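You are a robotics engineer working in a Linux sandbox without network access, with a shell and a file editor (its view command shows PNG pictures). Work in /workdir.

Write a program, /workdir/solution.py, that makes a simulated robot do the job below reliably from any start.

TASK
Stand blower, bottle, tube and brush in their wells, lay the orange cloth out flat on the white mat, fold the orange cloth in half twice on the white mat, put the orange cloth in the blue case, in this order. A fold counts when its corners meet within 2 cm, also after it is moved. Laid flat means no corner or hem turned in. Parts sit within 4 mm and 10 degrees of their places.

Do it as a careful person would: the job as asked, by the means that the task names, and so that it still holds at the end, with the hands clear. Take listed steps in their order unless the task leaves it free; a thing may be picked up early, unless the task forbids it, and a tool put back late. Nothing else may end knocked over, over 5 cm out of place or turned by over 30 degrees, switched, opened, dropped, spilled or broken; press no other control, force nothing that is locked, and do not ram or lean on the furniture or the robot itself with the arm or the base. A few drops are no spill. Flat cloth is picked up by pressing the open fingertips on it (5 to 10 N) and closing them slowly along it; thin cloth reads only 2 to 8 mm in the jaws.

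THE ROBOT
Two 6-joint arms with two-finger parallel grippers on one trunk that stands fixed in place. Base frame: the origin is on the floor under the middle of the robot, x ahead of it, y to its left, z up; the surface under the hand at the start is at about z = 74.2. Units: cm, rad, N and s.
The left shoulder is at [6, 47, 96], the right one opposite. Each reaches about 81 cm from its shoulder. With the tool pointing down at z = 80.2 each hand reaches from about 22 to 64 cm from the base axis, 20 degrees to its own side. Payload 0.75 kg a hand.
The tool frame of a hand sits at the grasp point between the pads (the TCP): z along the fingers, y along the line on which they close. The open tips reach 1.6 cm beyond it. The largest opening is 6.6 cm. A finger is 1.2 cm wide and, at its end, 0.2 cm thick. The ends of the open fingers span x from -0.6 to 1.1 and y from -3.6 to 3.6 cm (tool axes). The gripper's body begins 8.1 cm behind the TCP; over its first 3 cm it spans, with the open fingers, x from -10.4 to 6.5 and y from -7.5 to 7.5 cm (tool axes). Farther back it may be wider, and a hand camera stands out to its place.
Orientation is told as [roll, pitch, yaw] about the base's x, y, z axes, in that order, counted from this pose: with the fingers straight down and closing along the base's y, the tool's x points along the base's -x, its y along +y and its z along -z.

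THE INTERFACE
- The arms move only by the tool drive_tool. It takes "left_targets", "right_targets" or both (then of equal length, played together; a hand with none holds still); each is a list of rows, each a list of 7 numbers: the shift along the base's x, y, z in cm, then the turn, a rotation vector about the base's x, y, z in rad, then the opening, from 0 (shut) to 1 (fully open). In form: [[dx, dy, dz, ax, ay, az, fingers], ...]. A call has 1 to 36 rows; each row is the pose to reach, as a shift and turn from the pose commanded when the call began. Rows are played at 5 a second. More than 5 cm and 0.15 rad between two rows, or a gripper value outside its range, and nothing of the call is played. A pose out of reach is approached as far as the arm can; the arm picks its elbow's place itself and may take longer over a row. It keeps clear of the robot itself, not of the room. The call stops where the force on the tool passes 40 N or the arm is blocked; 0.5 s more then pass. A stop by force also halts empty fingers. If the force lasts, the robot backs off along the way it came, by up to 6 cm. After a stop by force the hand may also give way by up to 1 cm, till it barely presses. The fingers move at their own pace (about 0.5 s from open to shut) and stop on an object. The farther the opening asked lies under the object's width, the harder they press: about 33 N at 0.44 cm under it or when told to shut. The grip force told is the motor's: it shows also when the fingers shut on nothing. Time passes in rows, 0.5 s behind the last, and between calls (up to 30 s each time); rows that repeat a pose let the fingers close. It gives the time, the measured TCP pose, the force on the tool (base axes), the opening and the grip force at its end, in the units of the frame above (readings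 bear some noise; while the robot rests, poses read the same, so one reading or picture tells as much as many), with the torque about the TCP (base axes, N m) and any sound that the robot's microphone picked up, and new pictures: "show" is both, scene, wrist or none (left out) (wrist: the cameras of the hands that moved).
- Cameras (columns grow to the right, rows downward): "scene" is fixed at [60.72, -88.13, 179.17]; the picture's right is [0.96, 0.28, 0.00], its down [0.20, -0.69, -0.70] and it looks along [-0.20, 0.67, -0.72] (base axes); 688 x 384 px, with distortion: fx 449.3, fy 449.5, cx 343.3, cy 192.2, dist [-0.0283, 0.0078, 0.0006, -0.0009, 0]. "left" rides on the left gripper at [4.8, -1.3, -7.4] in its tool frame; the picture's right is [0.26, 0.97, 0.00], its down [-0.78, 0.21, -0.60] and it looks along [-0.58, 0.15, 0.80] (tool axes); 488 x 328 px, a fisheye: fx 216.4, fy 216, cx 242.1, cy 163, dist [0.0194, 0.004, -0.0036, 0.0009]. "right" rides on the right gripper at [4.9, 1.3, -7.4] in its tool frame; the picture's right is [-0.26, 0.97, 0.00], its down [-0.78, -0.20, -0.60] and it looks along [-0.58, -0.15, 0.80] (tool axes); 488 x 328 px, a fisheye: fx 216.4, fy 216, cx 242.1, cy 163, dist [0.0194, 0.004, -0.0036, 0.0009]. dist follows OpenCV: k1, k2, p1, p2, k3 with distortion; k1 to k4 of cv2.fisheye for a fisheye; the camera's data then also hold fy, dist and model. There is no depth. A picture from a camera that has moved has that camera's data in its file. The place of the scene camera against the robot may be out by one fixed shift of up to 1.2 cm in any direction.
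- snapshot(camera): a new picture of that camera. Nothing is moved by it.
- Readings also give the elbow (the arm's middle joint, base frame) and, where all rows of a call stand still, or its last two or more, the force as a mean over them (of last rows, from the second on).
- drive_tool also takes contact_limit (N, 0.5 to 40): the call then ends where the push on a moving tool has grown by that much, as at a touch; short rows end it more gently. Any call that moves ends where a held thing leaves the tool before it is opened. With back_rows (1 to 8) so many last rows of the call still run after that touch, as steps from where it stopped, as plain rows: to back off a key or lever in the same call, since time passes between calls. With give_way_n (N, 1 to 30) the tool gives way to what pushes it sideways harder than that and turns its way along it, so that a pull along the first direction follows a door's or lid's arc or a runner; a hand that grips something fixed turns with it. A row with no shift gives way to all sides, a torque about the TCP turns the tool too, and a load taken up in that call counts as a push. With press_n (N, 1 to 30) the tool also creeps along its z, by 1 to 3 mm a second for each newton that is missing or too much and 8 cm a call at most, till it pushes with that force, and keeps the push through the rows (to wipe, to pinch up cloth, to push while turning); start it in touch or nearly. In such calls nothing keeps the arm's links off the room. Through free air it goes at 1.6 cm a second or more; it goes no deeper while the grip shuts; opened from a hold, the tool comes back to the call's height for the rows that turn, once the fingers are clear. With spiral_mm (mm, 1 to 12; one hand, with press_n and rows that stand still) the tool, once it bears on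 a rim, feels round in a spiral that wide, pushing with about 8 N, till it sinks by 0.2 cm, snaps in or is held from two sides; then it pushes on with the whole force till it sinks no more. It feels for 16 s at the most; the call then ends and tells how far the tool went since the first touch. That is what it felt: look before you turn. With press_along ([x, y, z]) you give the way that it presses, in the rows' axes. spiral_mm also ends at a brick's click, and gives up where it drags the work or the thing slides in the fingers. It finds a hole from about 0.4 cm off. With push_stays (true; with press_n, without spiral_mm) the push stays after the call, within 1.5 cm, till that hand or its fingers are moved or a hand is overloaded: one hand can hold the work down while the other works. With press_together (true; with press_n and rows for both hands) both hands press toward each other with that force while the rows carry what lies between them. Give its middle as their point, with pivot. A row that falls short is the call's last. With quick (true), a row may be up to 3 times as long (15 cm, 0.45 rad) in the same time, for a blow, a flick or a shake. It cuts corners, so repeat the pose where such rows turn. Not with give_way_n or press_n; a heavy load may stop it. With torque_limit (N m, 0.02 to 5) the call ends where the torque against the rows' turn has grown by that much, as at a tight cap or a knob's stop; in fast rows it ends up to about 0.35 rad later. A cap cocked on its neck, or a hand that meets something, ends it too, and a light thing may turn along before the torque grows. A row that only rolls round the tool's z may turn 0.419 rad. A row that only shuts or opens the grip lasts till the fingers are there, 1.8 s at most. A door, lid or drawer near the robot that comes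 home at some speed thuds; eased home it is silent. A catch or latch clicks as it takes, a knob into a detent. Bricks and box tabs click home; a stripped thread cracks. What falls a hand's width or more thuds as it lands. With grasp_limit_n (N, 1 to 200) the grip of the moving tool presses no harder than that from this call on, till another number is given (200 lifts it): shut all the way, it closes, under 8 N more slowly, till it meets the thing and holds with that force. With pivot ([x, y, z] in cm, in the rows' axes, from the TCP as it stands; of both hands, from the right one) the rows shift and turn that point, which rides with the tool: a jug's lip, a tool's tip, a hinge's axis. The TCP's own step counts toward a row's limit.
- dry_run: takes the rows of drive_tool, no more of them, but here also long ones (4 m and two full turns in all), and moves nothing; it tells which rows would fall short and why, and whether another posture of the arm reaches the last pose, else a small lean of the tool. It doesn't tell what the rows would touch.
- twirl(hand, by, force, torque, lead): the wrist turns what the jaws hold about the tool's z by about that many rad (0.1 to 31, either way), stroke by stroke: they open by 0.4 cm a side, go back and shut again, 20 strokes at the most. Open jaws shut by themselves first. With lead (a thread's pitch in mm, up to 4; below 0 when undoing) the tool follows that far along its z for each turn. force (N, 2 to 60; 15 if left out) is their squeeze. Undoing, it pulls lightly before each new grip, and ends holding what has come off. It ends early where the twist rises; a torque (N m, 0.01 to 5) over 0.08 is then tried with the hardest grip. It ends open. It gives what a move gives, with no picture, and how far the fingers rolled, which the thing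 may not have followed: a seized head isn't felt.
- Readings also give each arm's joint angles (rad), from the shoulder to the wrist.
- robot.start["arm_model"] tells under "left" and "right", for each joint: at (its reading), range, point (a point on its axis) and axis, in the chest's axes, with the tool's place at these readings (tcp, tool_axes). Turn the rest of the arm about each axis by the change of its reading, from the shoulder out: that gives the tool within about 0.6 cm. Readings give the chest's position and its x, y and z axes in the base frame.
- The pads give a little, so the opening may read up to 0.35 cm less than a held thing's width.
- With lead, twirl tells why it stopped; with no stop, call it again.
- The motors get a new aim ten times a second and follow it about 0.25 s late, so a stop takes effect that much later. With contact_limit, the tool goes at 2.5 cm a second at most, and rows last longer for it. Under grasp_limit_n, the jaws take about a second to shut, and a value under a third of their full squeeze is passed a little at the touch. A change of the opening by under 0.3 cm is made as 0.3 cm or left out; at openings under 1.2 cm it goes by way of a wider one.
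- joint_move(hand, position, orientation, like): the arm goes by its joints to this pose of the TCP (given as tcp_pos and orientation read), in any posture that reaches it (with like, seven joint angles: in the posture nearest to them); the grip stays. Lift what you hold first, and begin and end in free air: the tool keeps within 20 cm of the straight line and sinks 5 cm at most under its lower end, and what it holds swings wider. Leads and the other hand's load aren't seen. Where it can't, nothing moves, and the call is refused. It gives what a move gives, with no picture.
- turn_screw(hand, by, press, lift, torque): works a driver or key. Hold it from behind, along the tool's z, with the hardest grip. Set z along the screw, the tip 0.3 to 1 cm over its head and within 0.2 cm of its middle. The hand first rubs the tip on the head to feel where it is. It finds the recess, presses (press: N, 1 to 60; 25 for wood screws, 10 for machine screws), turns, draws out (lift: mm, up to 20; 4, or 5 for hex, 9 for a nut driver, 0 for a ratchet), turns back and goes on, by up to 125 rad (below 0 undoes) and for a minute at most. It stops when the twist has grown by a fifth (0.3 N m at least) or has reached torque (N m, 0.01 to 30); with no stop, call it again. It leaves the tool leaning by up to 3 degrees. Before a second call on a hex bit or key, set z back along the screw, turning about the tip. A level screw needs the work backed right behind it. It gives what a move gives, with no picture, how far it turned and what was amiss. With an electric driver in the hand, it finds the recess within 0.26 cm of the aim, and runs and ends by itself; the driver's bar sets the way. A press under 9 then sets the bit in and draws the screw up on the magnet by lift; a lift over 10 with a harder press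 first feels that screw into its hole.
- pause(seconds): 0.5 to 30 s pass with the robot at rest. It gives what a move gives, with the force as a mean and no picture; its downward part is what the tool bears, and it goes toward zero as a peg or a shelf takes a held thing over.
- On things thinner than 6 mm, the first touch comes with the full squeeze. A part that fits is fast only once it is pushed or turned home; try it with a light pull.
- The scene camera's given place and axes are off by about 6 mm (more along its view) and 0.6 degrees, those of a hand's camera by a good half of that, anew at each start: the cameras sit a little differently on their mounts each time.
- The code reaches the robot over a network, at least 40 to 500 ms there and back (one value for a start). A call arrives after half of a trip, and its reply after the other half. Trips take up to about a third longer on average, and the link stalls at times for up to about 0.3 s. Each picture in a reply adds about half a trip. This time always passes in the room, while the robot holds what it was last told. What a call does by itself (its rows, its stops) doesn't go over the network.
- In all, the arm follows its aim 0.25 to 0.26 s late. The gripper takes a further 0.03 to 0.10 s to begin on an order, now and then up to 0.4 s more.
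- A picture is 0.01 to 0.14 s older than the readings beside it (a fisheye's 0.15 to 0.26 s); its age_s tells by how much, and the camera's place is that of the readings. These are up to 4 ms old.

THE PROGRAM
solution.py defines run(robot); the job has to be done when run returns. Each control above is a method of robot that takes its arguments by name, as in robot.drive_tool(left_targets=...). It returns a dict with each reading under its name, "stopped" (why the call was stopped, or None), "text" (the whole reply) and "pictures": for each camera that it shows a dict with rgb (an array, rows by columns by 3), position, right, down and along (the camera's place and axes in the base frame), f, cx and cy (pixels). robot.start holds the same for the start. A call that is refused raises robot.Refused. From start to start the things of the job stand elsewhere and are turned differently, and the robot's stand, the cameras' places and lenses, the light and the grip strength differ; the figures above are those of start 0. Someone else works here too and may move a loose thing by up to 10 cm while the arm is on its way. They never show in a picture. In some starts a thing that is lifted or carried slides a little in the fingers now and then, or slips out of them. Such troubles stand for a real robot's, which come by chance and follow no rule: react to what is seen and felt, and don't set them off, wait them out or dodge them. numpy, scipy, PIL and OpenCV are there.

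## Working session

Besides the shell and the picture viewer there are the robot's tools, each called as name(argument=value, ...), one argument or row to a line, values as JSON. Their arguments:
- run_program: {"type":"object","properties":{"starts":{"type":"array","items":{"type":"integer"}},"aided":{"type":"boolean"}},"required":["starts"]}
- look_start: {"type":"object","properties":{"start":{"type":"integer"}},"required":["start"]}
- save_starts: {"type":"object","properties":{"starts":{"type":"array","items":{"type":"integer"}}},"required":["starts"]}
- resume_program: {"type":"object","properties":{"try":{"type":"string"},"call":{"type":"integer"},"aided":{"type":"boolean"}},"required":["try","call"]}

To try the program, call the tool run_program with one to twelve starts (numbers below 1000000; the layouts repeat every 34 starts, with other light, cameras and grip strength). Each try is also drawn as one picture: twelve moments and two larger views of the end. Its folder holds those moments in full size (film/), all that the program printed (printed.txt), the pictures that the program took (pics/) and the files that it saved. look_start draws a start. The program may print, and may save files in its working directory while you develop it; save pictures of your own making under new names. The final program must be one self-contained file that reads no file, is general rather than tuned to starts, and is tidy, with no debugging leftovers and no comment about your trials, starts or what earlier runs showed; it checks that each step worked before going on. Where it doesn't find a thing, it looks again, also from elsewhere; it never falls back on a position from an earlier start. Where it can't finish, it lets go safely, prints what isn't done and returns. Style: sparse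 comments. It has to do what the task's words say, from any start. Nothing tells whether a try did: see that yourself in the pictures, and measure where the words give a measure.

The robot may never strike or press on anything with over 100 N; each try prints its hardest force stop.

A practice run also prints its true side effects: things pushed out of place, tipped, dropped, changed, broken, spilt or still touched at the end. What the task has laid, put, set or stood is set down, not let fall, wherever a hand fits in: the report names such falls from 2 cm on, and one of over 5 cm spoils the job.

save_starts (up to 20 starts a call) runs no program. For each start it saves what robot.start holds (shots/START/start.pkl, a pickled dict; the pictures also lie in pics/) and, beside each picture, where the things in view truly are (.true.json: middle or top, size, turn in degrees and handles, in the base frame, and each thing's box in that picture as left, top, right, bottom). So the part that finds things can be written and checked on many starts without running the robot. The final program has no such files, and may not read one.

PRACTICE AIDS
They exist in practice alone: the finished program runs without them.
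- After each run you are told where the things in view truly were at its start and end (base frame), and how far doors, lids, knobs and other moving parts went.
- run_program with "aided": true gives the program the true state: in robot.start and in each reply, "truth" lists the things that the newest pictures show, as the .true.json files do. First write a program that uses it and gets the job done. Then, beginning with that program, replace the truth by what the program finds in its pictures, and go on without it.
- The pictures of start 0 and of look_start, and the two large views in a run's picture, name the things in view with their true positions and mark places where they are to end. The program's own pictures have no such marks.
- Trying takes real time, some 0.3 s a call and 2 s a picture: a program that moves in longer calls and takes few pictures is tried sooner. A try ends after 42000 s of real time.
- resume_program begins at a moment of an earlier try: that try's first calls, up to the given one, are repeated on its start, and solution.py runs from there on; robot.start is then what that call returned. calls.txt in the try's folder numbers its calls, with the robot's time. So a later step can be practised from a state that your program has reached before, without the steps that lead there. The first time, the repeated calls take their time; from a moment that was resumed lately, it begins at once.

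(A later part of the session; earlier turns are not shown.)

```bash
cd /workdir; sed -i 's/^def do(c,tag,f,o):/COUNT=[0]\ndef do(c,tag,f,o):\n    COUNT[0]+=1; c.misses=COUNT[0]%3==0 and COUNT[0]%4/' t56.py; echo "  print(COUNT)" >> t56.py; (OMP_NUM_THREADS=1 python3 t56.py 284 285 > v/m1.txt 2>&1 & OMP_NUM_THREADS=1 python3 t56.py 246 267 > v/m2.txt 2>&1; wait); cat v/m1.txt v/m2.txt | sed 's/spread_once/S/g' | cut -c1-190
```

```text
200:0 [43.  6.] S ('drape', 3, 0) side=1.04(l.drape.hover) 
200:1 [43.  6.] S ('lay', 2, 1) items=-0.25(r.lay.bear) case=-0.14(r.lay.bear) 
200:3 [43.  6.] S ('lay', 2, 1) items=-0.49(r.lay.bear) 
200:7 [43.  6.] S ('lay', 2, 1) items=-1.19(r.lay.bear) 
200:21 [43.  6.] S ('lay', 3, 2) items=-0.64(r.lay.bear) 
200:28 [43.  6.] S ('lay', 1, 0) items=-0.62(r.lay.bear) 
202:1 [44.  6.] S ('lay', 1, 0) items=-0.74(r.lay.bear) 
202:2 [44.  6.] S ('lay', 2, 1) items=-0.69(r.lay.bear) 
202:3 [44.  6.] S ('lay', 0, 1) items=0.45(r.pinch.bear) 
202:14 [44.  6.] S ('lay', 1, 0) items=-1.03(r.lay.bear) 
202:15 [44.  6.] S ('lay', 1, 0) items=-1.03(r.lay.bear) 
202:16 [44.  6.] S ('lay', 3, 2) items=0.22(r.lay.bear) 
202:19 [44.  6.] S ('lay', 3, 0) items=-1.18(r.lay.bear) 
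202:20 [44.  6.] S ('lay', 1, 0) items=-0.72(r.lay.bear) 
202:21 [44.  6.] S ('lay', 2, 1) items=-0.39(r.lay.bear) 
202:22 [44.  6.] S ('drape', 4, 0) FAIL unpinch.bear[39.72 -5.71 76.37]
202:23 [44.  6.] S ('drape', 4, 0) FAIL unpinch.bear[39.49 -5.55 76.37]
202:24 [44.  6.] S ('lay', 2, 1) items=-0.65(r.lay.bear) 
202:34 [44.  6.] turn_over ('lay', 3, 0) items=-0.46(r.lay.bear) 
202:35 [44.  6.] S ('lay', 3, 2) items=-0.11(r.lay.lift_off) 
202:36 [44.  6.] S ('lay', 4, 3) items=-0.74(r.lay.bear) 
202:37 [44.  6.] S ('lay', 1, 0) items=-0.18(r.lay.bear) 
203:1 [49.  1.] S ('lay', 2, 0) items=-0.5(r.lay.bear) 
204:13 [43.  6.] S ('lay', 2, 1) items=-0.6(r.lay.bear) 
204:14 [43.  6.] S ('lay', 4, 3) items=-0.54(r.lay.bear) 
204:15 [43.  6.] S ('lay', 3, 2) items=-0.6(r.lay.bear) 
204:16 [43.  6.] S ('lay', 3, 2) items=-0.26(r.lay.bear) 
204:17 [43.  6.] S ('lay', 3, 2) items=-0.61(r.lay.bear) 
206:0 [50.  1.] S ('drape', 5, 1) FAIL unpinch.bear[44.65 -5.61 76.31]
206:1 [50.  1.] S ('drape', 5, 1) FAIL unpinch.bear[45.   -5.63 76.3 ]
206:12 [50.  1.] S ('lay', 3, 2) items=-0.72(r.lay.bear) 
206:23 [50.  1.] S ('lay', 4, 2) items=-0.45(r.lay.bear) 
206:24 [50.  1.] S ('lay', 4, 3) items=0.02(r.lay.bear) 
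206:25 [50.  1.] S ('lay', 2, 1) items=-0.48(r.lay.bear) 
206:26 [50.  1.] S ('lay', 2, 1) items=-0.24(r.lay.bear) 
206:39 [50.  1.] S ('lay', 2, 1) items=-0.21(r.lay.bear) 
206:55 [50.  1.] S ('lay', 1, 0) items=-0.53(r.lay.bear) 
207:1 [43.  6.] S ('lay', 3, 1) items=-0.48(r.lay.bear) 
207:3 [43.  6.] S ('lay', 2, 1) items=0.29(r.lay.bear) 
208:0 [43.  6.] S ('drape', 4, 0) FAIL unpinch.bear[38.56 -5.94 76.37]
208:1 [43.  6.] S ('lay', 2, 1) items=-1.09(r.lay.bear) 
208:20 [43.  6.] S ('lay', 3, 2) items=-0.39(r.lay.bear) 
208:33 [43.  6.] S ('drape', 0, 0) FAIL unpinch.bear[38.47 -6.06 76.37]
208:35 [43.  6.] S ('drape', 4, 1) FAIL unpinch.bear[38.42 -6.11 76.38]
208:36 [43.  6.] S ('lay', 3, 1) items=-1.51(r.lay.bear) case=-0.18(r.lay.bear) 
208:37 [43.  6.] S ('drape', 0, 0) FAIL unpinch.bear[38.55 -5.95 76.37]
208:40 [43.  6.] S ('lay', 2, 1) items=-1.55(r.lay.bear) 
209:0 [49.  1.] S ('drape', 5, 0) side=1.11(l.S.drape) 
209:1 [49.  1.] S ('lay', 2, 0) items=-0.04(r.lay.bear) 
209:4 [49.  1.] S ('lay', 4, 3) items=-0.56(r.lay.bear) 
210:0 [48.  0.] S ('drape', 3, 0) FAIL unpinch.bear[42.34 -7.51 76.33]
210:1 [48.  0.] S ('lay', 1, 0) items=-1.26(r.lay.bear) 
210:3 [48.  0.] S ('lay', 2, 0) items=-0.25(r.lay.bear) 
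210:4 [48.  0.] S ('lay', 2, 1) items=-0.36(r.lay.bear) 
210:5 [48.  0.] S ('lay', 2, 1) items=-0.55(r.pinch.bear) 
210:8 [48.  0.] S ('lay', 2, 1) items=0.25(r.lay.bear) 
210:19 [48.  0.] S ('lay', 2, 1) items=-1.58(r.lay.bear) 
210:20 [48.  0.] S ('lay', 1, 3) case=-0.18(r.lay.bear) 
210:21 [48.  0.] S ('lay', 4, 3) items=-0.82(r.lay.bear) 
210:41 [48.  0.] turn_over ('lay', 2, 3) items=-0.61(r.lay.bear) case=-0.02(r.lay.bear) 
210:42 [48.  0.] S ('lay', 2, 1) items=-0.84(r.lay.bear) 
210:43 [48.  0.] S ('lay', 2, 1) items=-1.26(r.lay.bear) 
210:44 [48.  0.] S ('lay', 2, 0) case=-0.5(r.lay.bear) 
210:45 [48.  0.] S ('lay', 3, 2) items=-0.88(r.lay.bear) 
210:46 [48.  0.] S ('lay', 2, 1) items=-0.25(r.lay.bear) 
210:47 [48.  0.] S ('lay', 2, 1) items=0.4(r.lay.bear) 
210:54 [48.  0.] turn_over ('lay', 3, 0) items=0.09(r.lay.bear) case=-0.16(r.lay.bear) 
211:2 [48.  1.] S ('lay', 2, 1) items=0.39(r.lay.bear) 
212:0 [49.  1.] S ('drape', 1, 0) side=0.86(l.S.drape) 
212:1 [49.  1.] S ('lay', 1, 0) items=-0.59(r.lay.bear) 
212:2 [49.  1.] S ('lay', 1, 0) items=-0.8(r.lay.bear) 
213:1 [53.  1.] S ('lay', 3, 2) items=-1.2(r.lay.bear) case=-1.08(r.lay.bear) 
213:2 [53.  1.] S ('lay', 3, 2) items=-0.43(r.lay.bear) case=-0.62(r.lay.bear) 
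213:3 [53.  1.] S ('lay', 3, 1) items=-0.25(r.lay.bear) 
213:4 [53.  1.] S ('lay', 4, 3) items=-0.36(r.lay.bear) case=-0.54(r.lay.bear) 
213:5 [53.  1.] S ('lay', 3, 2) items=-0.35(r.lay.bear) 
213:6 [53.  1.] S ('lay', 2, 1) items=-0.46(r.lay.bear) case=-0.62(r.lay.bear) 
213:23 [53.  1.] S ('lay', 3, 2) items=-0.67(r.lay.bear) case=-0.82(r.lay.bear) 
213:25 [53.  1.] S ('lay', 3, 2) items=-1.11(r.lay.bear) case=-1.57(r.lay.bear) 
213:46 [53.  1.] S ('lay', 1, 0) items=-2.03(r.lay.bear) case=-0.59(r.lay.bear) 
213:63 [53.  1.] turn_over ('lay', 3, 0) items=-0.89(r.lay.bear) case=-0.89(r.lay.bear) table=-0.34(r.lay.bear) 
214:1 [48.  1.] S ('lay', 5, 0) case=-0.64(r.lay.bear) 
217:2 [49.  1.] S ('lay', 2, 1) items=-0.67(r.lay.bear) 
218:0 [43.  1.] S ('drape', 6, 1) FAIL unpinch.bear[ 38.05 -10.18  76.33]
218:1 [43.  1.] S ('lay', 2, 1) items=-0.31(r.lay.bear) 
219:2 [48.  1.] S ('lay', 4, 2) items=0.45(r.lay.bear) 
219:20 [48.  1.] S ('lay', 2, 0) items=-0.78(r.lay.bear) 
219:35 [48.  1.] S ('lay', 1, 0) items=0.1(r.lay.bear) 
219:36 [48.  1.] S ('lay', 2, 1) items=-0.74(r.lay.bear) 
220:1 [49.  1.] S ('lay', 1, 0) items=0.11(r.lay.bear) 
220:3 [49.  1.] S ('lay', 3, 2) items=-0.31(r.lay.bear) 
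222:3 [39. 11.] S ('lay', 1, 0) items=-1.63(r.lay.bear) case=-1.5(r.lay.bear) 
222:5 [39. 11.] S ('lay', 2, 0) items=-1.65(r.lay.bear) case=-0.15(r.lay.bear) 
222:6 [39. 11.] S ('lay', 2, 1) q4=-0.21(r.S.lay) items=-2.21(r.S.lay) case=-0.84(r.S.lay) table=-1.01(r.S.lay) FAIL S.lay[53.58  8.62 76.64]
222:7 [39. 11.] S ('lay', 2, 1) items=-0.67(r.lay.bear) 
223:1 [44.  6.] S ('lay', 2, 1) items=-0.89(r.lay.bear) 
223:2 [44.  6.] S ('lay', 2, 0) items=-0.91(r.lay.bear) 
223:3 [44.  6.] S ('lay', 2, 1) items=-0.85(r.lay.bear) 
223:4 [44.  6.] S ('lay', 2, 1) items=-0.23(r.lay.bear) 
223:6 [44.  6.] S ('lay', 1, 0) items=-0.42(r.lay.bear) 
[210]
121:0 [44.  6.] S ('drape', 3, 0) FAIL unpinch.bear[38.29 -6.21 76.39]
121:1 [44.  6.] S ('drape', 3, 0) FAIL unpinch.bear[38.79 -6.14 76.37]
121:2 [44.  6.] S ('lay', 2, 1) items=-0.78(r.lay.bear) 
121:3 [44.  6.] S ('lay', 2, 1) items=0.15(r.lay.bear) 
121:12 [44.  6.] S ('lay', 1, 0) items=-0.34(r.lay.bear) 
121:13 [44.  6.] S ('lay', 2, 0) items=-0.44(r.lay.bear) 
121:26 [44.  6.] S ('lay', 2, 0) items=-0.34(r.lay.bear) 
121:27 [44.  6.] S ('lay', 2, 1) items=-0.49(r.lay.bear) 
121:28 [44.  6.] S ('lay', 3, 2) items=-0.57(r.lay.bear) 
122:1 [48.  1.] S ('drape', 5, 0) FAIL unpinch.bear[43.95 -6.73 76.29]
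122:5 [48.  1.] S ('lay', 2, 1) items=0.44(r.lay.bear) 
122:14 [48.  1.] S ('lay', 2, 1) items=0.25(r.lay.bear) 
122:15 [48.  1.] S ('lay', 2, 1) items=0.45(r.lay.bear) 
122:16 [48.  1.] S ('lay', 2, 1) items=-0.13(r.lay.bear) 
122:19 [48.  1.] S ('lay', 2, 1) items=-0.1(r.lay.bear) 
122:21 [48.  1.] S ('lay', 3, 2) items=-0.43(r.lay.bear) 
122:22 [48.  1.] S ('lay', 3, 2) items=-0.5(r.lay.bear) 
122:23 [48.  1.] S ('lay', 3, 2) items=-0.15(r.lay.bear) 
122:24 [48.  1.] S ('lay', 2, 1) items=-1.0(r.lay.bear) 
122:25 [48.  1.] S ('lay', 3, 2) items=-0.08(r.lay.bear) 
122:26 [48.  1.] S ('lay', 2, 1) items=0.24(r.lay.bear) 
122:27 [48.  1.] S ('lay', 2, 1) items=0.03(r.lay.bear) 
122:28 [48.  1.] S ('lay', 2, 1) items=0.35(r.lay.bear) 
122:32 [48.  1.] S ('lay', 1, 0) case=-0.58(r.lay.bear) 
123:3 [43.  6.] S ('lay', 2, 1) items=-2.11(r.lay.bear) 
123:13 [43.  6.] S ('lay', 2, 1) items=-1.05(r.lay.bear) 
123:17 [43.  6.] S ('lay', 1, 0) items=-1.35(r.lay.bear) 
123:18 [43.  6.] S ('lay', 3, 2) items=-0.21(r.lay.bear) 
123:19 [43.  6.] S ('lay', 2, 1) items=-0.95(r.lay.bear) 
123:29 [43.  6.] S ('lay', 1, 0) items=-0.24(r.lay.bear) 
123:30 [43.  6.] S ('lay', 2, 1) items=-1.15(r.lay.bear) 
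123:33 [43.  6.] S ('lay', 2, 1) items=-1.08(r.lay.bear) 
123:34 [43.  6.] S ('lay', 4, 2) items=-1.0(r.lay.bear) 
123:35 [43.  6.] S ('lay', 3, 2) items=-1.05(r.lay.bear) 
125:0 [49.  1.] S ('drape', 4, 0) FAIL unpinch.bear[43.44 -6.27 76.34]
125:1 [49.  1.] S ('lay', 2, 0) items=-0.3(r.lay.bear) 
127:1 [43.  6.] S ('drape', 3, 1) FAIL unpinch.bear[38.48 -6.13 76.39]
127:2 [43.  6.] S ('lay', 2, 1) items=-1.45(r.lay.bear) 
127:3 [43.  6.] S ('lay', 2, 1) items=-1.61(r.lay.lift_off) 
127:4 [43.  6.] S ('lay', 3, 0) items=-1.27(r.lay.bear) 
127:5 [43.  6.] S ('lay', 4, 0) items=0.0(r.pinch.bear) 
127:18 [43.  6.] S ('drape', 4, 0) FAIL unpinch.bear[39.02 -6.07 76.37]
127:19 [43.  6.] S ('lay', 2, 1) items=-1.15(r.lay.bear) 
127:20 [43.  6.] S ('lay', 2, 1) items=-0.9(r.lay.bear) 
Traceback (most recent call last):
  File "/workdir/t56.py", line 54, in <module>
    c=mock(d); L=open(d+'/log.txt').read().split('\n'); k=None
  File "/workdir/t56.py", line 30, in mock
    c=restore(Job,None,d+'/packed'); c.stats={}
  File "/workdir/lib.py", line 2569, in restore
    d,a,rd=load(name)
           ~~~~^^^^^^
  File "/workdir/lib.py", line 2565, in load
    def load(name): return unplain(pickle.load(open(name if name.endswith('.pkl') else name+'.pkl','rb')))
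                                               ~~~~^^^^^^^^^^^^^^^^^^^^^^^^^^^^^^^^^^^^^^^^^^^^^^^^^^^^^
FileNotFoundError: [Errno 2] No such file or directory: 'runs/246_start128/packed.pkl'
```

```bash
cd /workdir; cat > p1.py <<'E'
from ed import *
sub('a_core','''    def raised(self, pose, height):''','''    def raised(self, pose, height, reach=EASY_REACH):''')
sub('a_core','self.reach((p, R)) - EASY_REACH) * heading','self.reach((p, R)) - reach) * heading')
sub('f_cloth','[(arm.pose[0] + 1.5 * UP, arm.pose[1]), arm.raised(arm.pose, 6)]','[arm.raised(arm.pose, 1.5, EASY_REACH + 2), arm.raised(arm.pose, 6)]')
cut('f_cloth','    def keep_off(self','    def gap(self):','''    def keep_off(self, balls, end):
        """Shifts the lay to the left till the right hand stays clear of these balls."""
        def gap(aside):
            self.aside = aside
            poses = [self.poses(end - back * self.way, z)[arm] for back, z in ((11, 9), (6, 6), (0, 0))]
            poses.append((poses[2][0] - 2 * self.mat.R[:, 1], poses[2][1]))
            return min(0, *[hand_gap(pose, 4.0, balls) for pose in poses])

        arm = [*self.grips][1]
        self.aside = max(np.arange(0, 8, 0.5), key=gap)

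''')
sub('f_cloth','''        self.bear_down({arm: [(5 * share * arm.side * across, min(1, 1.5 * share) * grip.width / FULL_OPEN)
''','''        sweeps = {arm: self.free_sweep(arm, 5 * arm.side * across, grip.width) for arm, grip in grips.items()}
        self.bear_down({arm: [(share * sweeps[arm], min(1, 1.5 * share) * grip.width / FULL_OPEN)
''')
sub('f_cloth','''    def lay(self, hang, taut):''','''    def free_sweep(self, arm, sweep, opening):
        """As much of the sweep as keeps the hand off the case and what stands in it."""
        (p, R), walls = arm.pose, self.case.spheres()
        for share in np.linspace(0, 1, 11):
            pose = p + (share + 0.1) * sweep, R
            if min(hand_gap(pose, opening, walls) - 0.2, hand_gap(pose, opening, self.obstacles()) + 0.6) < 0:
                break
        log("   sweep", share)  #D
        return share * sweep

    def lay(self, hang, taut):''')
sub('f_cloth','''    def cloth_views(self, centre, height):''','''    def follow(self, paths, *arguments, **options):
        """Wherever they go, the hands keep off the walls."""
        def off_walls(p, R):
            corners = self.mat.local(p + np.vstack([HAND_CROSS, TIP]) @ R.T)
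            return p - self.mat.R[:, :2] @ np.maximum(corners.max(0) + 1 - (FAR_WALL, SIDE_WALL), 0), R

        if self.mat:
            paths = {arm: [off_walls(*pose) for pose in path] for arm, path in paths.items()}
        return super().follow(paths, *arguments, **options)

    def cloth_views(self, centre, height):''')
sub('f_cloth','''(aside := rot(0.4 * arm.side * UP)) @ (p - arm.shoulder) + 5 * UP, aside @ R)]''','''(aside := rot(0.4 * arm.side * UP)) @ (p - arm.shoulder) * 0.9 + 5 * UP, aside @ R)]''')
sub('g_fold','self.mat.centre[0] - 12), -2.5','self.mat.centre[0] - 9.3), -2.5')
sub('f_cloth','CURL, BLUNT = 0.55, 0.75','CURL, BLUNT = np.array([0.55, 0.55, 0.42, 0.55]), 0.75')
sub('f_cloth','STANDING = 1.0, 1.0, 0.7, 1.0','STANDING = 1.0, 0.7, 0.5, 1.0')
sub('f_cloth','would get tucked in by the first fold','would get tucked in by a fold, or gape')
sub('f_cloth','self.rises.max() > CURL or','np.any(self.rises > CURL) or')
sub('f_cloth','[earlier] * CURL or','[earlier] * CURL[index] or')
sub('f_cloth','self.rises[index] > CURL and','self.rises[index] > CURL[index] and')
sub('t56.py',"    c=mock(d); L=","    if not os.path.exists(d+'/packed.pkl'): continue\n    c=mock(d); L=")
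sub('t56.py',"import lib,sys,glob,re","import lib,sys,glob,re,os")
sub('t56.py',"items=.5,case=0,wall=1,side=2","items=-.61,case=0,wall=1.05,side=1.05")
sub('t56.py',"('lay','drape','haul') else None","('lay','drape','haul') else SW.append(round(a[1],1)) if a[0]=='   sweep' else None\nSW=[]")
sub('t56.py',"  print(COUNT)","  print(COUNT,np.unique(SW,return_counts=True))")
sub('t56.py',"if q is None: raise","if q is None and 'bear' in who: continue\n            if q is None: raise")
E
python3 p1.py; ./build.sh full.py; (OMP_NUM_THREADS=1 python3 t56.py 284 285 > v/m1.txt 2>&1 & OMP_NUM_THREADS=1 python3 t56.py 246 267 > v/m2.txt 2>&1; wait); cat v/m1.txt v/m2.txt | sed 's/spread_once/S/g' | cut -c1-190
```

```text
200:0 [43.  6.] S ('drape', 3, 0) side=1.04(l.drape.hover) 
212:0 [49.  1.] S ('drape', 1, 0) side=1.0(l.S.drape) 
213:63 [53.  1.] turn_over ('lay', 3, 0) table=-0.34(r.lay.bear) 
222:6 [39. 11.] S ('lay', 2, 1) q4=0.03(r.lay.bear) table=-0.16(r.lay.bear) 
[210] (array([0. , 0.1, 0.3, 0.5, 0.7, 0.8, 0.9, 1. ]), array([  1,   3,   4,   2,   5,   9,  25, 269]))
145:18 [53.  1.] S ('lay', 2, 1) jump=-0.59(r.S.lay) q4=-0.19(r.S.lay) case=-1.03(r.S.lay) table=-1.0(r.S.lay) FAIL S.lay[62.89 -2.75 76.63]
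[236] (array([0.1, 0.2, 0.3, 0.4, 0.5, 0.6, 0.7, 0.8, 0.9, 1. ]), array([  1,   3,   1,   1,   1,   2,   3,   9,  11, 358]))
```

```bash
cd /workdir && cat src/h_job.py && cat src/z_run.py && cat build.sh && wc -l src/*
```

```text
# ---------------------------------------------------------------- the job

ROUNDS = 150


class Job(Folder):
    def __init__(self, robot):
        super().__init__(robot)
        self.cloth_state = "not laid flat, folded or in the case"

    def pack_items(self):
        self.locate_case()
        for item in self.items:
            self.pack(item)
            log("PACKED", item.name, self.reading["t"])  #D
        self.heap = self.heap[:0]

    def next_step(self, outline, folds):
        """What to do with the cloth as it is seen now, and with how many sound folds that leaves it."""
        if folds == 2 and outline.is_folded(2):
            if norm(self.off_place(outline)) > 1.2:
                return self.slide, 2
            if self.gapes(outline):
                return (self.unfold, 0) if self.creased else (self.iron_stack, 2)
            return self.stow, 2
        dent = outline.dents()[0].max()
        if folds == 1 and not self.creased and 380 < outline.area < 470 and dent < 2.5:
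            return self.crease, 1
        if folds == 1 and outline.is_folded(1):
            if abs(outline.long_bearing()) > 0.13:
                return self.turn, 1
            if norm(self.off_place(outline)) > 1.5:
                return self.slide, 1
            return self.second_fold, 2
        if outline.area > 755 and outline.sides().min() > 25.5 and dent < 3:
            on_mat = np.abs(self.mat.local(outline.points)).max() < MAT_HALF
            if self.strokes[4] < 3 and not (on_mat and abs(outline.yaw()) < 0.12 and norm(outline.centre - self.flat_place()) < 3):
                return self.square_up, 0
            if self.short_hem(outline) is not None:
                return self.smooth, 0
            if on_mat and outline.area > 795:
                if self.has_curls(outline) and self.strokes[5] < 3 - (dent > 1.2):
                    return self.uncurl, 0
                if outline.is_folded(0) and np.all(self.rises < STANDING):
                    return self.first_fold, 1
            if dent > 1.5:
                return self.turn_over, 0
        return self.spread_once, 0

    def pack_cloth(self):
        """Where a step has gone wrong it is tried again, or the cloth is spread anew."""
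        folds, stuck = 0, False
        folds = V.get("folds", 0)  #D
        for _ in range(ROUNDS):
            if folds == 2:
                self.park(self.left)
                self.locate_case()
            outline = self.see_cloth(37 - 5 * folds)
            log("   shape", folds, outline.sides(), *outline.dents(), "CALL", self.ncalls); rel(self, "   true")  #D
            if folds == 2 and self.case.gap(outline.centre) < 6:
                if self.in_case(outline) and outline.is_folded(2, 1.04):
                    self.cloth_state = None
                    return
                folds = 0
            try:
                step, after = (self.spread_once, 0) if stuck else self.next_step(outline, folds)
                log("STEP", step.__name__)  #D
                folds, stuck = min(folds, after), False
                self.cloth_state = ("not laid flat, folded or in the case", "not folded twice or in the case", "not in the case")[folds]
                step(outline)
                folds = after
            except (Lost, OutOfReach) as trouble:
                log("LOST", repr(trouble), traceback.format_exc()[-300:] if isinstance(trouble, OutOfReach) else "")  #D
                stuck = isinstance(trouble, OutOfReach)
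                self.drop_safely()
        raise Trouble("the cloth does not come right")

    def let_go_of_all(self):
        if self.held:
            self.rid_hand()
        self.drop_safely()
        self.park(*self.arms)

    def undone(self):
        missing = [f"the {item.name} is not in its well" for item in self.items if item not in self.packed]
        return missing + [f"the cloth is {self.cloth_state}"] * bool(self.cloth_state)


def run(robot):
    job = Job(robot)
    try:
        job.calibrate()
        job.pack_items()
        job.pack_cloth()
        job.park(*job.arms)
    except Trouble as trouble:
        print(f"Stopped: {trouble}. Not done: {'; '.join(job.undone()) or 'nothing'}.")
        try:
            job.let_go_of_all()
        except Trouble as further:
            print(f"The hands could not be cleared: {further}.")
#!/bin/bash
# usage: build.sh [experiment.py]
cd /workdir
if [ -n "$1" ]; then cat src/[a-y]_*.py dev.py "$1" > solution.py; else cat src/[a-z]_*.py | grep -v "#D$" > solution.py; fi
cat src/[a-y]_*.py dev.py > lib.py
python3 -c "import ast;ast.parse(open('solution.py').read())"
      0 src/__pycache__
    683 src/a_core.py
     86 src/b_survey.py
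    227 src/c_things.py
    506 src/d_items.py
    142 src/e_outline.py
    571 src/f_cloth.py
    260 src/g_fold.py
     88 src/h_job.py
     15 src/z_run.py
   2578 totalwc: src/__pycache__: Is a directory
```

```bash
cd /workdir && cat src/e_outline.py && cat t56.py
```

```text
# ---------------------------------------------------------------- seeing cloth

SIDE = 29.8
# after no, one and two folds: least and most area, shortest and longest sides, deepest dent
SHAPES = ((805, 920, (27.5, 31.5), 1.2),
          (390, 470, ([13.2, 13.2, 28, 28], [15.9, 15.9, 31, 31]), 1.3),
          (180, 245, (12.8, 15.9), 1.5))


def is_orange(rgb):
    red, green, blue = np.moveaxis(rgb, -1, 0)
    clipped = red > 238
    return np.maximum(red - green, clipped * (red - blue)) > 0.085 * (rgb.sum(-1) + 20)


class Vertex:
    """A place where the outline turns sharply; it may be a corner of the cloth or only the end of a fold."""

    def __init__(self, outline, index):
        self.index = index
        self.point = outline.at(index)
        self.ways, self.runs, lines, bends = [], [], [], []
        for sense in (1, -1):
            points = outline.at(index + sense * np.arange(3, 14))
            way = np.linalg.svd(points - points.mean(0))[2][0]
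            way *= np.sign(way @ (points[-1] - points[0]))
            self.ways.append(way)
            lines.append(points.mean(0))
            bends.append(np.abs(cross(way, points - points.mean(0))).max())
            self.runs.append(outline.straight_run(index, sense))
        self.angle = np.arccos(np.clip(self.ways[0] @ self.ways[1], -1, 1))
        self.outward = -unit(self.ways[0] + self.ways[1])
        tip = lines[0] + self.ways[0] * cross(lines[1] - lines[0], self.ways[1]) / (cross(*self.ways) + 1e-6)
        self.blunt, self.bend = norm(tip - self.point), max(bends)
        self.score = np.exp(-((self.angle - np.pi / 2) / 0.3) ** 2 - (self.blunt / 0.8) ** 2 - (self.bend / 0.25) ** 2)


class Outline:
    """The outline of the cloth on the table, counterclockwise, as some pictures agree on it."""

    STEP = 0.25

    def __init__(self, views, centre):
        self.views = views
        self.grid = Grid(centre, 42, 0.14)
        cloth, bare = np.any([self.cover(view) for view in views], 0)
        mask = cv2.morphologyEx((cloth & ~bare).astype(np.uint8), cv2.MORPH_CLOSE, np.ones((3, 3)))
        contours = cv2.findContours(mask, cv2.RETR_EXTERNAL, cv2.CHAIN_APPROX_NONE)[0]
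        self.area = max(map(cv2.contourArea, contours), default=0) * self.grid.step**2
        if self.area < 50:
            raise Lost("the cloth is not in sight")
        contour = max(contours, key=cv2.contourArea)
        self.mask = cv2.drawContours(np.zeros_like(mask), [contour], -1, 1, -1) > 0
        self.centre = at_height(self.grid.xy[self.mask].mean(0), MAT_Z)
        self.unseen = at_height(self.grid.xy[ndimage.binary_dilation(self.mask, iterations=2) & ~cloth & ~bare], MAT_Z)
        self.whole = len(self.unseen) < 25
        points = ndimage.gaussian_filter1d(self.grid.origin + self.grid.step * contour[:, 0, ::-1], 1.2, axis=0, mode="wrap")
        if cross(points, np.roll(points, -1, 0)).sum() < 0:
            points = points[::-1]
        length = np.r_[0, np.cumsum(norm(np.diff(points, axis=0)))]
        self.points = at_height(np.c_[[np.interp(np.arange(0, length[-1], self.STEP), length, c) for c in points.T]].T, MAT_Z)
        ahead, behind = (unit(np.roll(self.points, shift, 0) - self.points) for shift in (-7, 7))
        sharpness = np.where(cross(ahead, behind) > 0, (ahead * behind).sum(1), -1)
        peaks = (sharpness > -0.8) & (sharpness == ndimage.maximum_filter1d(sharpness, 13, mode="wrap"))
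        self.vertices = [Vertex(self, index) for index in np.flatnonzero(peaks)]

    def cover(self, view):
        """Where the picture shows cloth, and where it shows that there is none."""
        rgb = self.grid.draw(view, view.colours(), MAT_Z + 0.1)
        orange = is_orange(rgb)
        return orange, ~orange & ((rgb.max(-1) > 85) | (greenness(rgb) > 0.06))

    def moved_in(self, view):
        return np.sum(ndimage.binary_erosion(self.mask, iterations=9) & self.cover(view)[1]) * self.grid.step**2 > 14

    def at(self, index):
        return self.points[index % len(self.points)]

    def straight_run(self, index, sense):
        """For how many steps from this point on the outline stays about straight."""
        points = self.at(index + sense * np.arange(int(SIDE / self.STEP) + 4))
        for count in range(8, len(points), 2):
            chord = points[count] - points[0]
            if np.abs(cross(unit(chord), points[:count] - points[0])).max() > 0.3 + 0.03 * norm(chord):
                break
        return count - 2

    def depth(self, points):
        """How far points lie inside the outline."""
        contour = self.points[:, :2].astype(np.float32)
        return np.array([cv2.pointPolygonTest(contour, (float(x), float(y)), True) for x, y, _ in np.atleast_2d(points)])

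    def quad(self, yaw=0.0):
        """Where straight lines fitted to the four sides meet, counterclockwise from the near right."""
        corners = at_height(cv2.boxPoints(cv2.minAreaRect(self.points[:, :2].astype(np.float32))), MAT_Z)
        middle = corners.mean(0)
        corners = np.array(sorted(corners, key=lambda corner: wrap(bearing(corner - middle) - yaw)))
        for _ in range(2):
            lines = []
            for a, b in zip(corners, np.roll(corners, -1, 0)):
                share, inside = (self.points - a) @ (b - a) / norm(b - a) ** 2, cross(unit(b - a), self.points - a)
                near = self.points[(np.abs(share - 0.5) < 0.42) & (inside < 4)]
                if len(near) < 8:
                    return corners
                fit = cv2.fitLine(near[:, :2].astype(np.float32), cv2.DIST_L1, 0, 0.01, 0.01).ravel()
                lines.append((at_height(fit[2:], MAT_Z), at_height(fit[:2], 0.0)))
            corners = np.array([p + u * cross(q - p, v) / (cross(u, v) + 1e-6) for (p, u), (q, v) in zip(lines[-1:] + lines, lines)])
        return corners

    def corners(self):
        """As quad, but told by the outline close to each corner."""
        quad, corners = self.quad(), []
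        for corner, *neighbours in zip(quad, np.roll(quad, 1, 0), np.roll(quad, -1, 0)):
            near = self.points[norm(self.points - corner) < 3.5] - corner
            corners.append(corner + sum(np.percentile(near @ way, 80) * way for way in unit(corner - np.array(neighbours))))
        return np.array(corners)

    def sides(self):
        """The lengths of the right, far, left and near side."""
        return norm(np.roll(self.quad(), -1, 0) - self.quad())

    def yaw(self):
        near_right, far_right, far_left, near_left = self.quad()
        return bearing(far_right + far_left - near_right - near_left)

    def long_bearing(self):
        """The bearing of the long sides, between ahead to the right and back to the left."""
        return (self.yaw() + np.pi / 2 * (np.argmax(self.sides()) % 2) + np.pi / 4) % np.pi - np.pi / 4

    def dents(self):
        """How far the outline falls short of its four corners, and of its sides at the most."""
        corners = self.quad()
        along = np.vstack([np.linspace(a, b, 21)[2:-2] for a, b in zip(corners, np.roll(corners, -1, 0))])
        return -self.depth(corners), -self.depth(along).min()

    def is_folded(self, times, scale=1.0):
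        """Whether this is the outline of the whole cloth, a half or a quarter of it, with nothing turned in or standing out."""
        least, most, (short, long), dent = SHAPES[times]
        sides, (corners, along) = np.sort(self.sides()) / scale, self.dents()
        return least < self.area / scale**2 < most and corners.max() < dent and along < dent + 0.3 and np.all(sides > short) and np.all(sides < long)
import lib,sys,glob,re,os
from lib import *
for n in ('tell','near','wide','held_log','rel','snap','rise_note','note','dump'): setattr(lib,n,lambda *a,**k:None)
LOG=[]
lib.log=lambda *a:LOG.append(a) if a[0] in('lay','drape','haul') else SW.append(round(a[1],1)) if a[0]=='   sweep' else None
SW=[]
Outline.moved_in=lambda *a:False
Case.guess=staticmethod(lambda *a:None)
def stand(p):
    B=p[0]+HAND_BALLS[:,:3]@p[1].T; return (np.hypot(np.maximum(B[:,0]-STAND_X,0),np.maximum(B[:,2]-STAND_Z,0))-HAND_BALLS[:,3]).min()
def setq(a,q):
    c=a.rig; j=np.array(c.reading[a.name+'_joint angles']); j[JOINTS]=q; c.reading[a.name+'_joint angles']=j
def follow(c,paths,grips=None,rest=1,**k):
    who='.'.join([f.name for f in traceback.extract_stack()[-8:-1] if f.name not in('move','go','trace','draw','<module>','follow','along')][-2:])
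    B=c.obstacles(); S=c.case.spheres(); N=len(next(iter(paths.values())))
    for i in range(N):
        for a,p in paths.items():
            q0=a.q; q=a.inverse(*p[i],q0,slack=True)
            if q is None and 'bear' in who: continue
            if q is None: raise OutOfReach(who+str(p[i][0]))
            setq(a,q); P=p[i]; X=np.vstack([P[0]+HAND_CROSS@P[1].T,P[0]+P[1]@TIP]); op=FULL_OPEN*(a.grip+((grips or {}).get(a,a.grip)-a.grip)*(i+1)/N)
            st=dict(jump=-np.abs(q-q0).max()*(not k.get('quick')),q4=q[4],stand=stand(P),items=hand_gap(P,op,B),case=hand_gap(P,op,S),wall=FAR_WALL-c.mat.local(X)[:,0].max(),side=SIDE_WALL-c.mat.local(X)[:,1].max(),table=X[:-1,2].min()-TABLE_Z)
            for n,v in st.items(): c.stats[n]=min(c.stats.get(n,(99,)),(round(float(v),2),a.name[0]+'.'+who))
        c.stats['arms']=min(c.stats.get('arms',(99,)),(round(float(arms_gap({a:paths[a][i] if a in paths else a.pose for a in c.arms})),1),who))
    for a,g in (grips or {}).items(): a.grip=g
Rig.follow=follow
def rises_from(c,poses,corners):
    if None in poses.values(): c.stats['noview']=(-1,''); return np.zeros(len(poses))
    c.move({arm: [pose] for arm, pose in poses.items()}, dict.fromkeys(poses, 1.0), step=3, rest=2); return np.ones(len(poses))*1.3
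Spreader.rises_from=rises_from
def mock(d):
    c=restore(Job,None,d+'/packed'); c.stats={}
    c.call=lambda *a,**k:{'stopped':None}; c.look=lambda a:None; c.land=lambda *a:None; c.scene=lambda:None; c.holds_middle=lambda *a:True
    def bear(rows,*a,**k): follow(c,{a:[(a.pose[0]+s,a.pose[1]) for s,_ in r] for a,r in rows.items()},{a:r[-1][1] for a,r in rows.items()})
    c.bear_down=bear; c.corner_near=lambda a,p,*x:p
    c.reading['left_opening']=c.reading['right_opening']=.5
    c.rises=np.zeros(4); c.strokes=np.zeros(6); c.refolds=0; c.held_line=c.left.shoulder; c.repeats=0
    return c
class F(Arm):
    @property
    def force(s):
        c=s.rig; h=abs(c.left.tip[1]-c.right.tip[1])/2
        return np.array([0,-s.side*12.*(h>c.taut),0])
LIM=dict(jump=-.45,q4=.05,stand=1,items=-.61,case=0,wall=1.05,side=1.05,table=.5,arms=.5,noview=0)
COUNT=[0]
def do(c,tag,f,o):
    COUNT[0]+=1; c.misses=COUNT[0]%3==0 and COUNT[0]%4
    c.stats={}; c.outline=o; c.cloth_at=o.centre; LOG.clear(); c.strokes=np.zeros(6); c.stale=0; c.repeats=0; e=''
    try:
        c.cloth_views(o.centre,37); f(o); c.cloth_views(c.cloth_at,37)
    except Trouble as x: e='FAIL '+str(x); [setq(a,a.inverse(*c.home(a))) for a in c.arms]
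    out=[f'{k}={v[0]}({v[1]})' for k,v in c.stats.items() if v[0]<LIM[k]]
    if out or e: print(tag,c.mat.centre[:2].round(),f.__name__,LOG and LOG[0][:3],*out,e,flush=True)
if __name__=='__main__':
  for d in sorted(sum([glob.glob(f'runs/{a}*') for a in sys.argv[1:]],[])):
    if not os.path.exists(d+'/packed.pkl'): continue
    c=mock(d); L=open(d+'/log.txt').read().split('\n'); k=None
    for a in c.arms: a.__class__=F
    for i,l in enumerate(L):
        if l.startswith('SEEN') and 'area' in l: k=int(l.split()[1])
        if l.startswith('STEP') and l.split()[1] in('spread_once','turn_over','unfold'):
            pulls=[]
            for x in L[i+1:]:
                if x.startswith('SEEN'): break
                if x.startswith('   pull'): pulls.append(float(x.split()[2]))
            c.taut=pulls[-1]-.3 if pulls else 13
            n=load(d+'/note%02d'%k); do(c,d[14:]+':%d'%k,getattr(c,l.split()[1]),Outline(n['views'],n['centre']))
  print(COUNT,np.unique(SW,return_counts=True))
```

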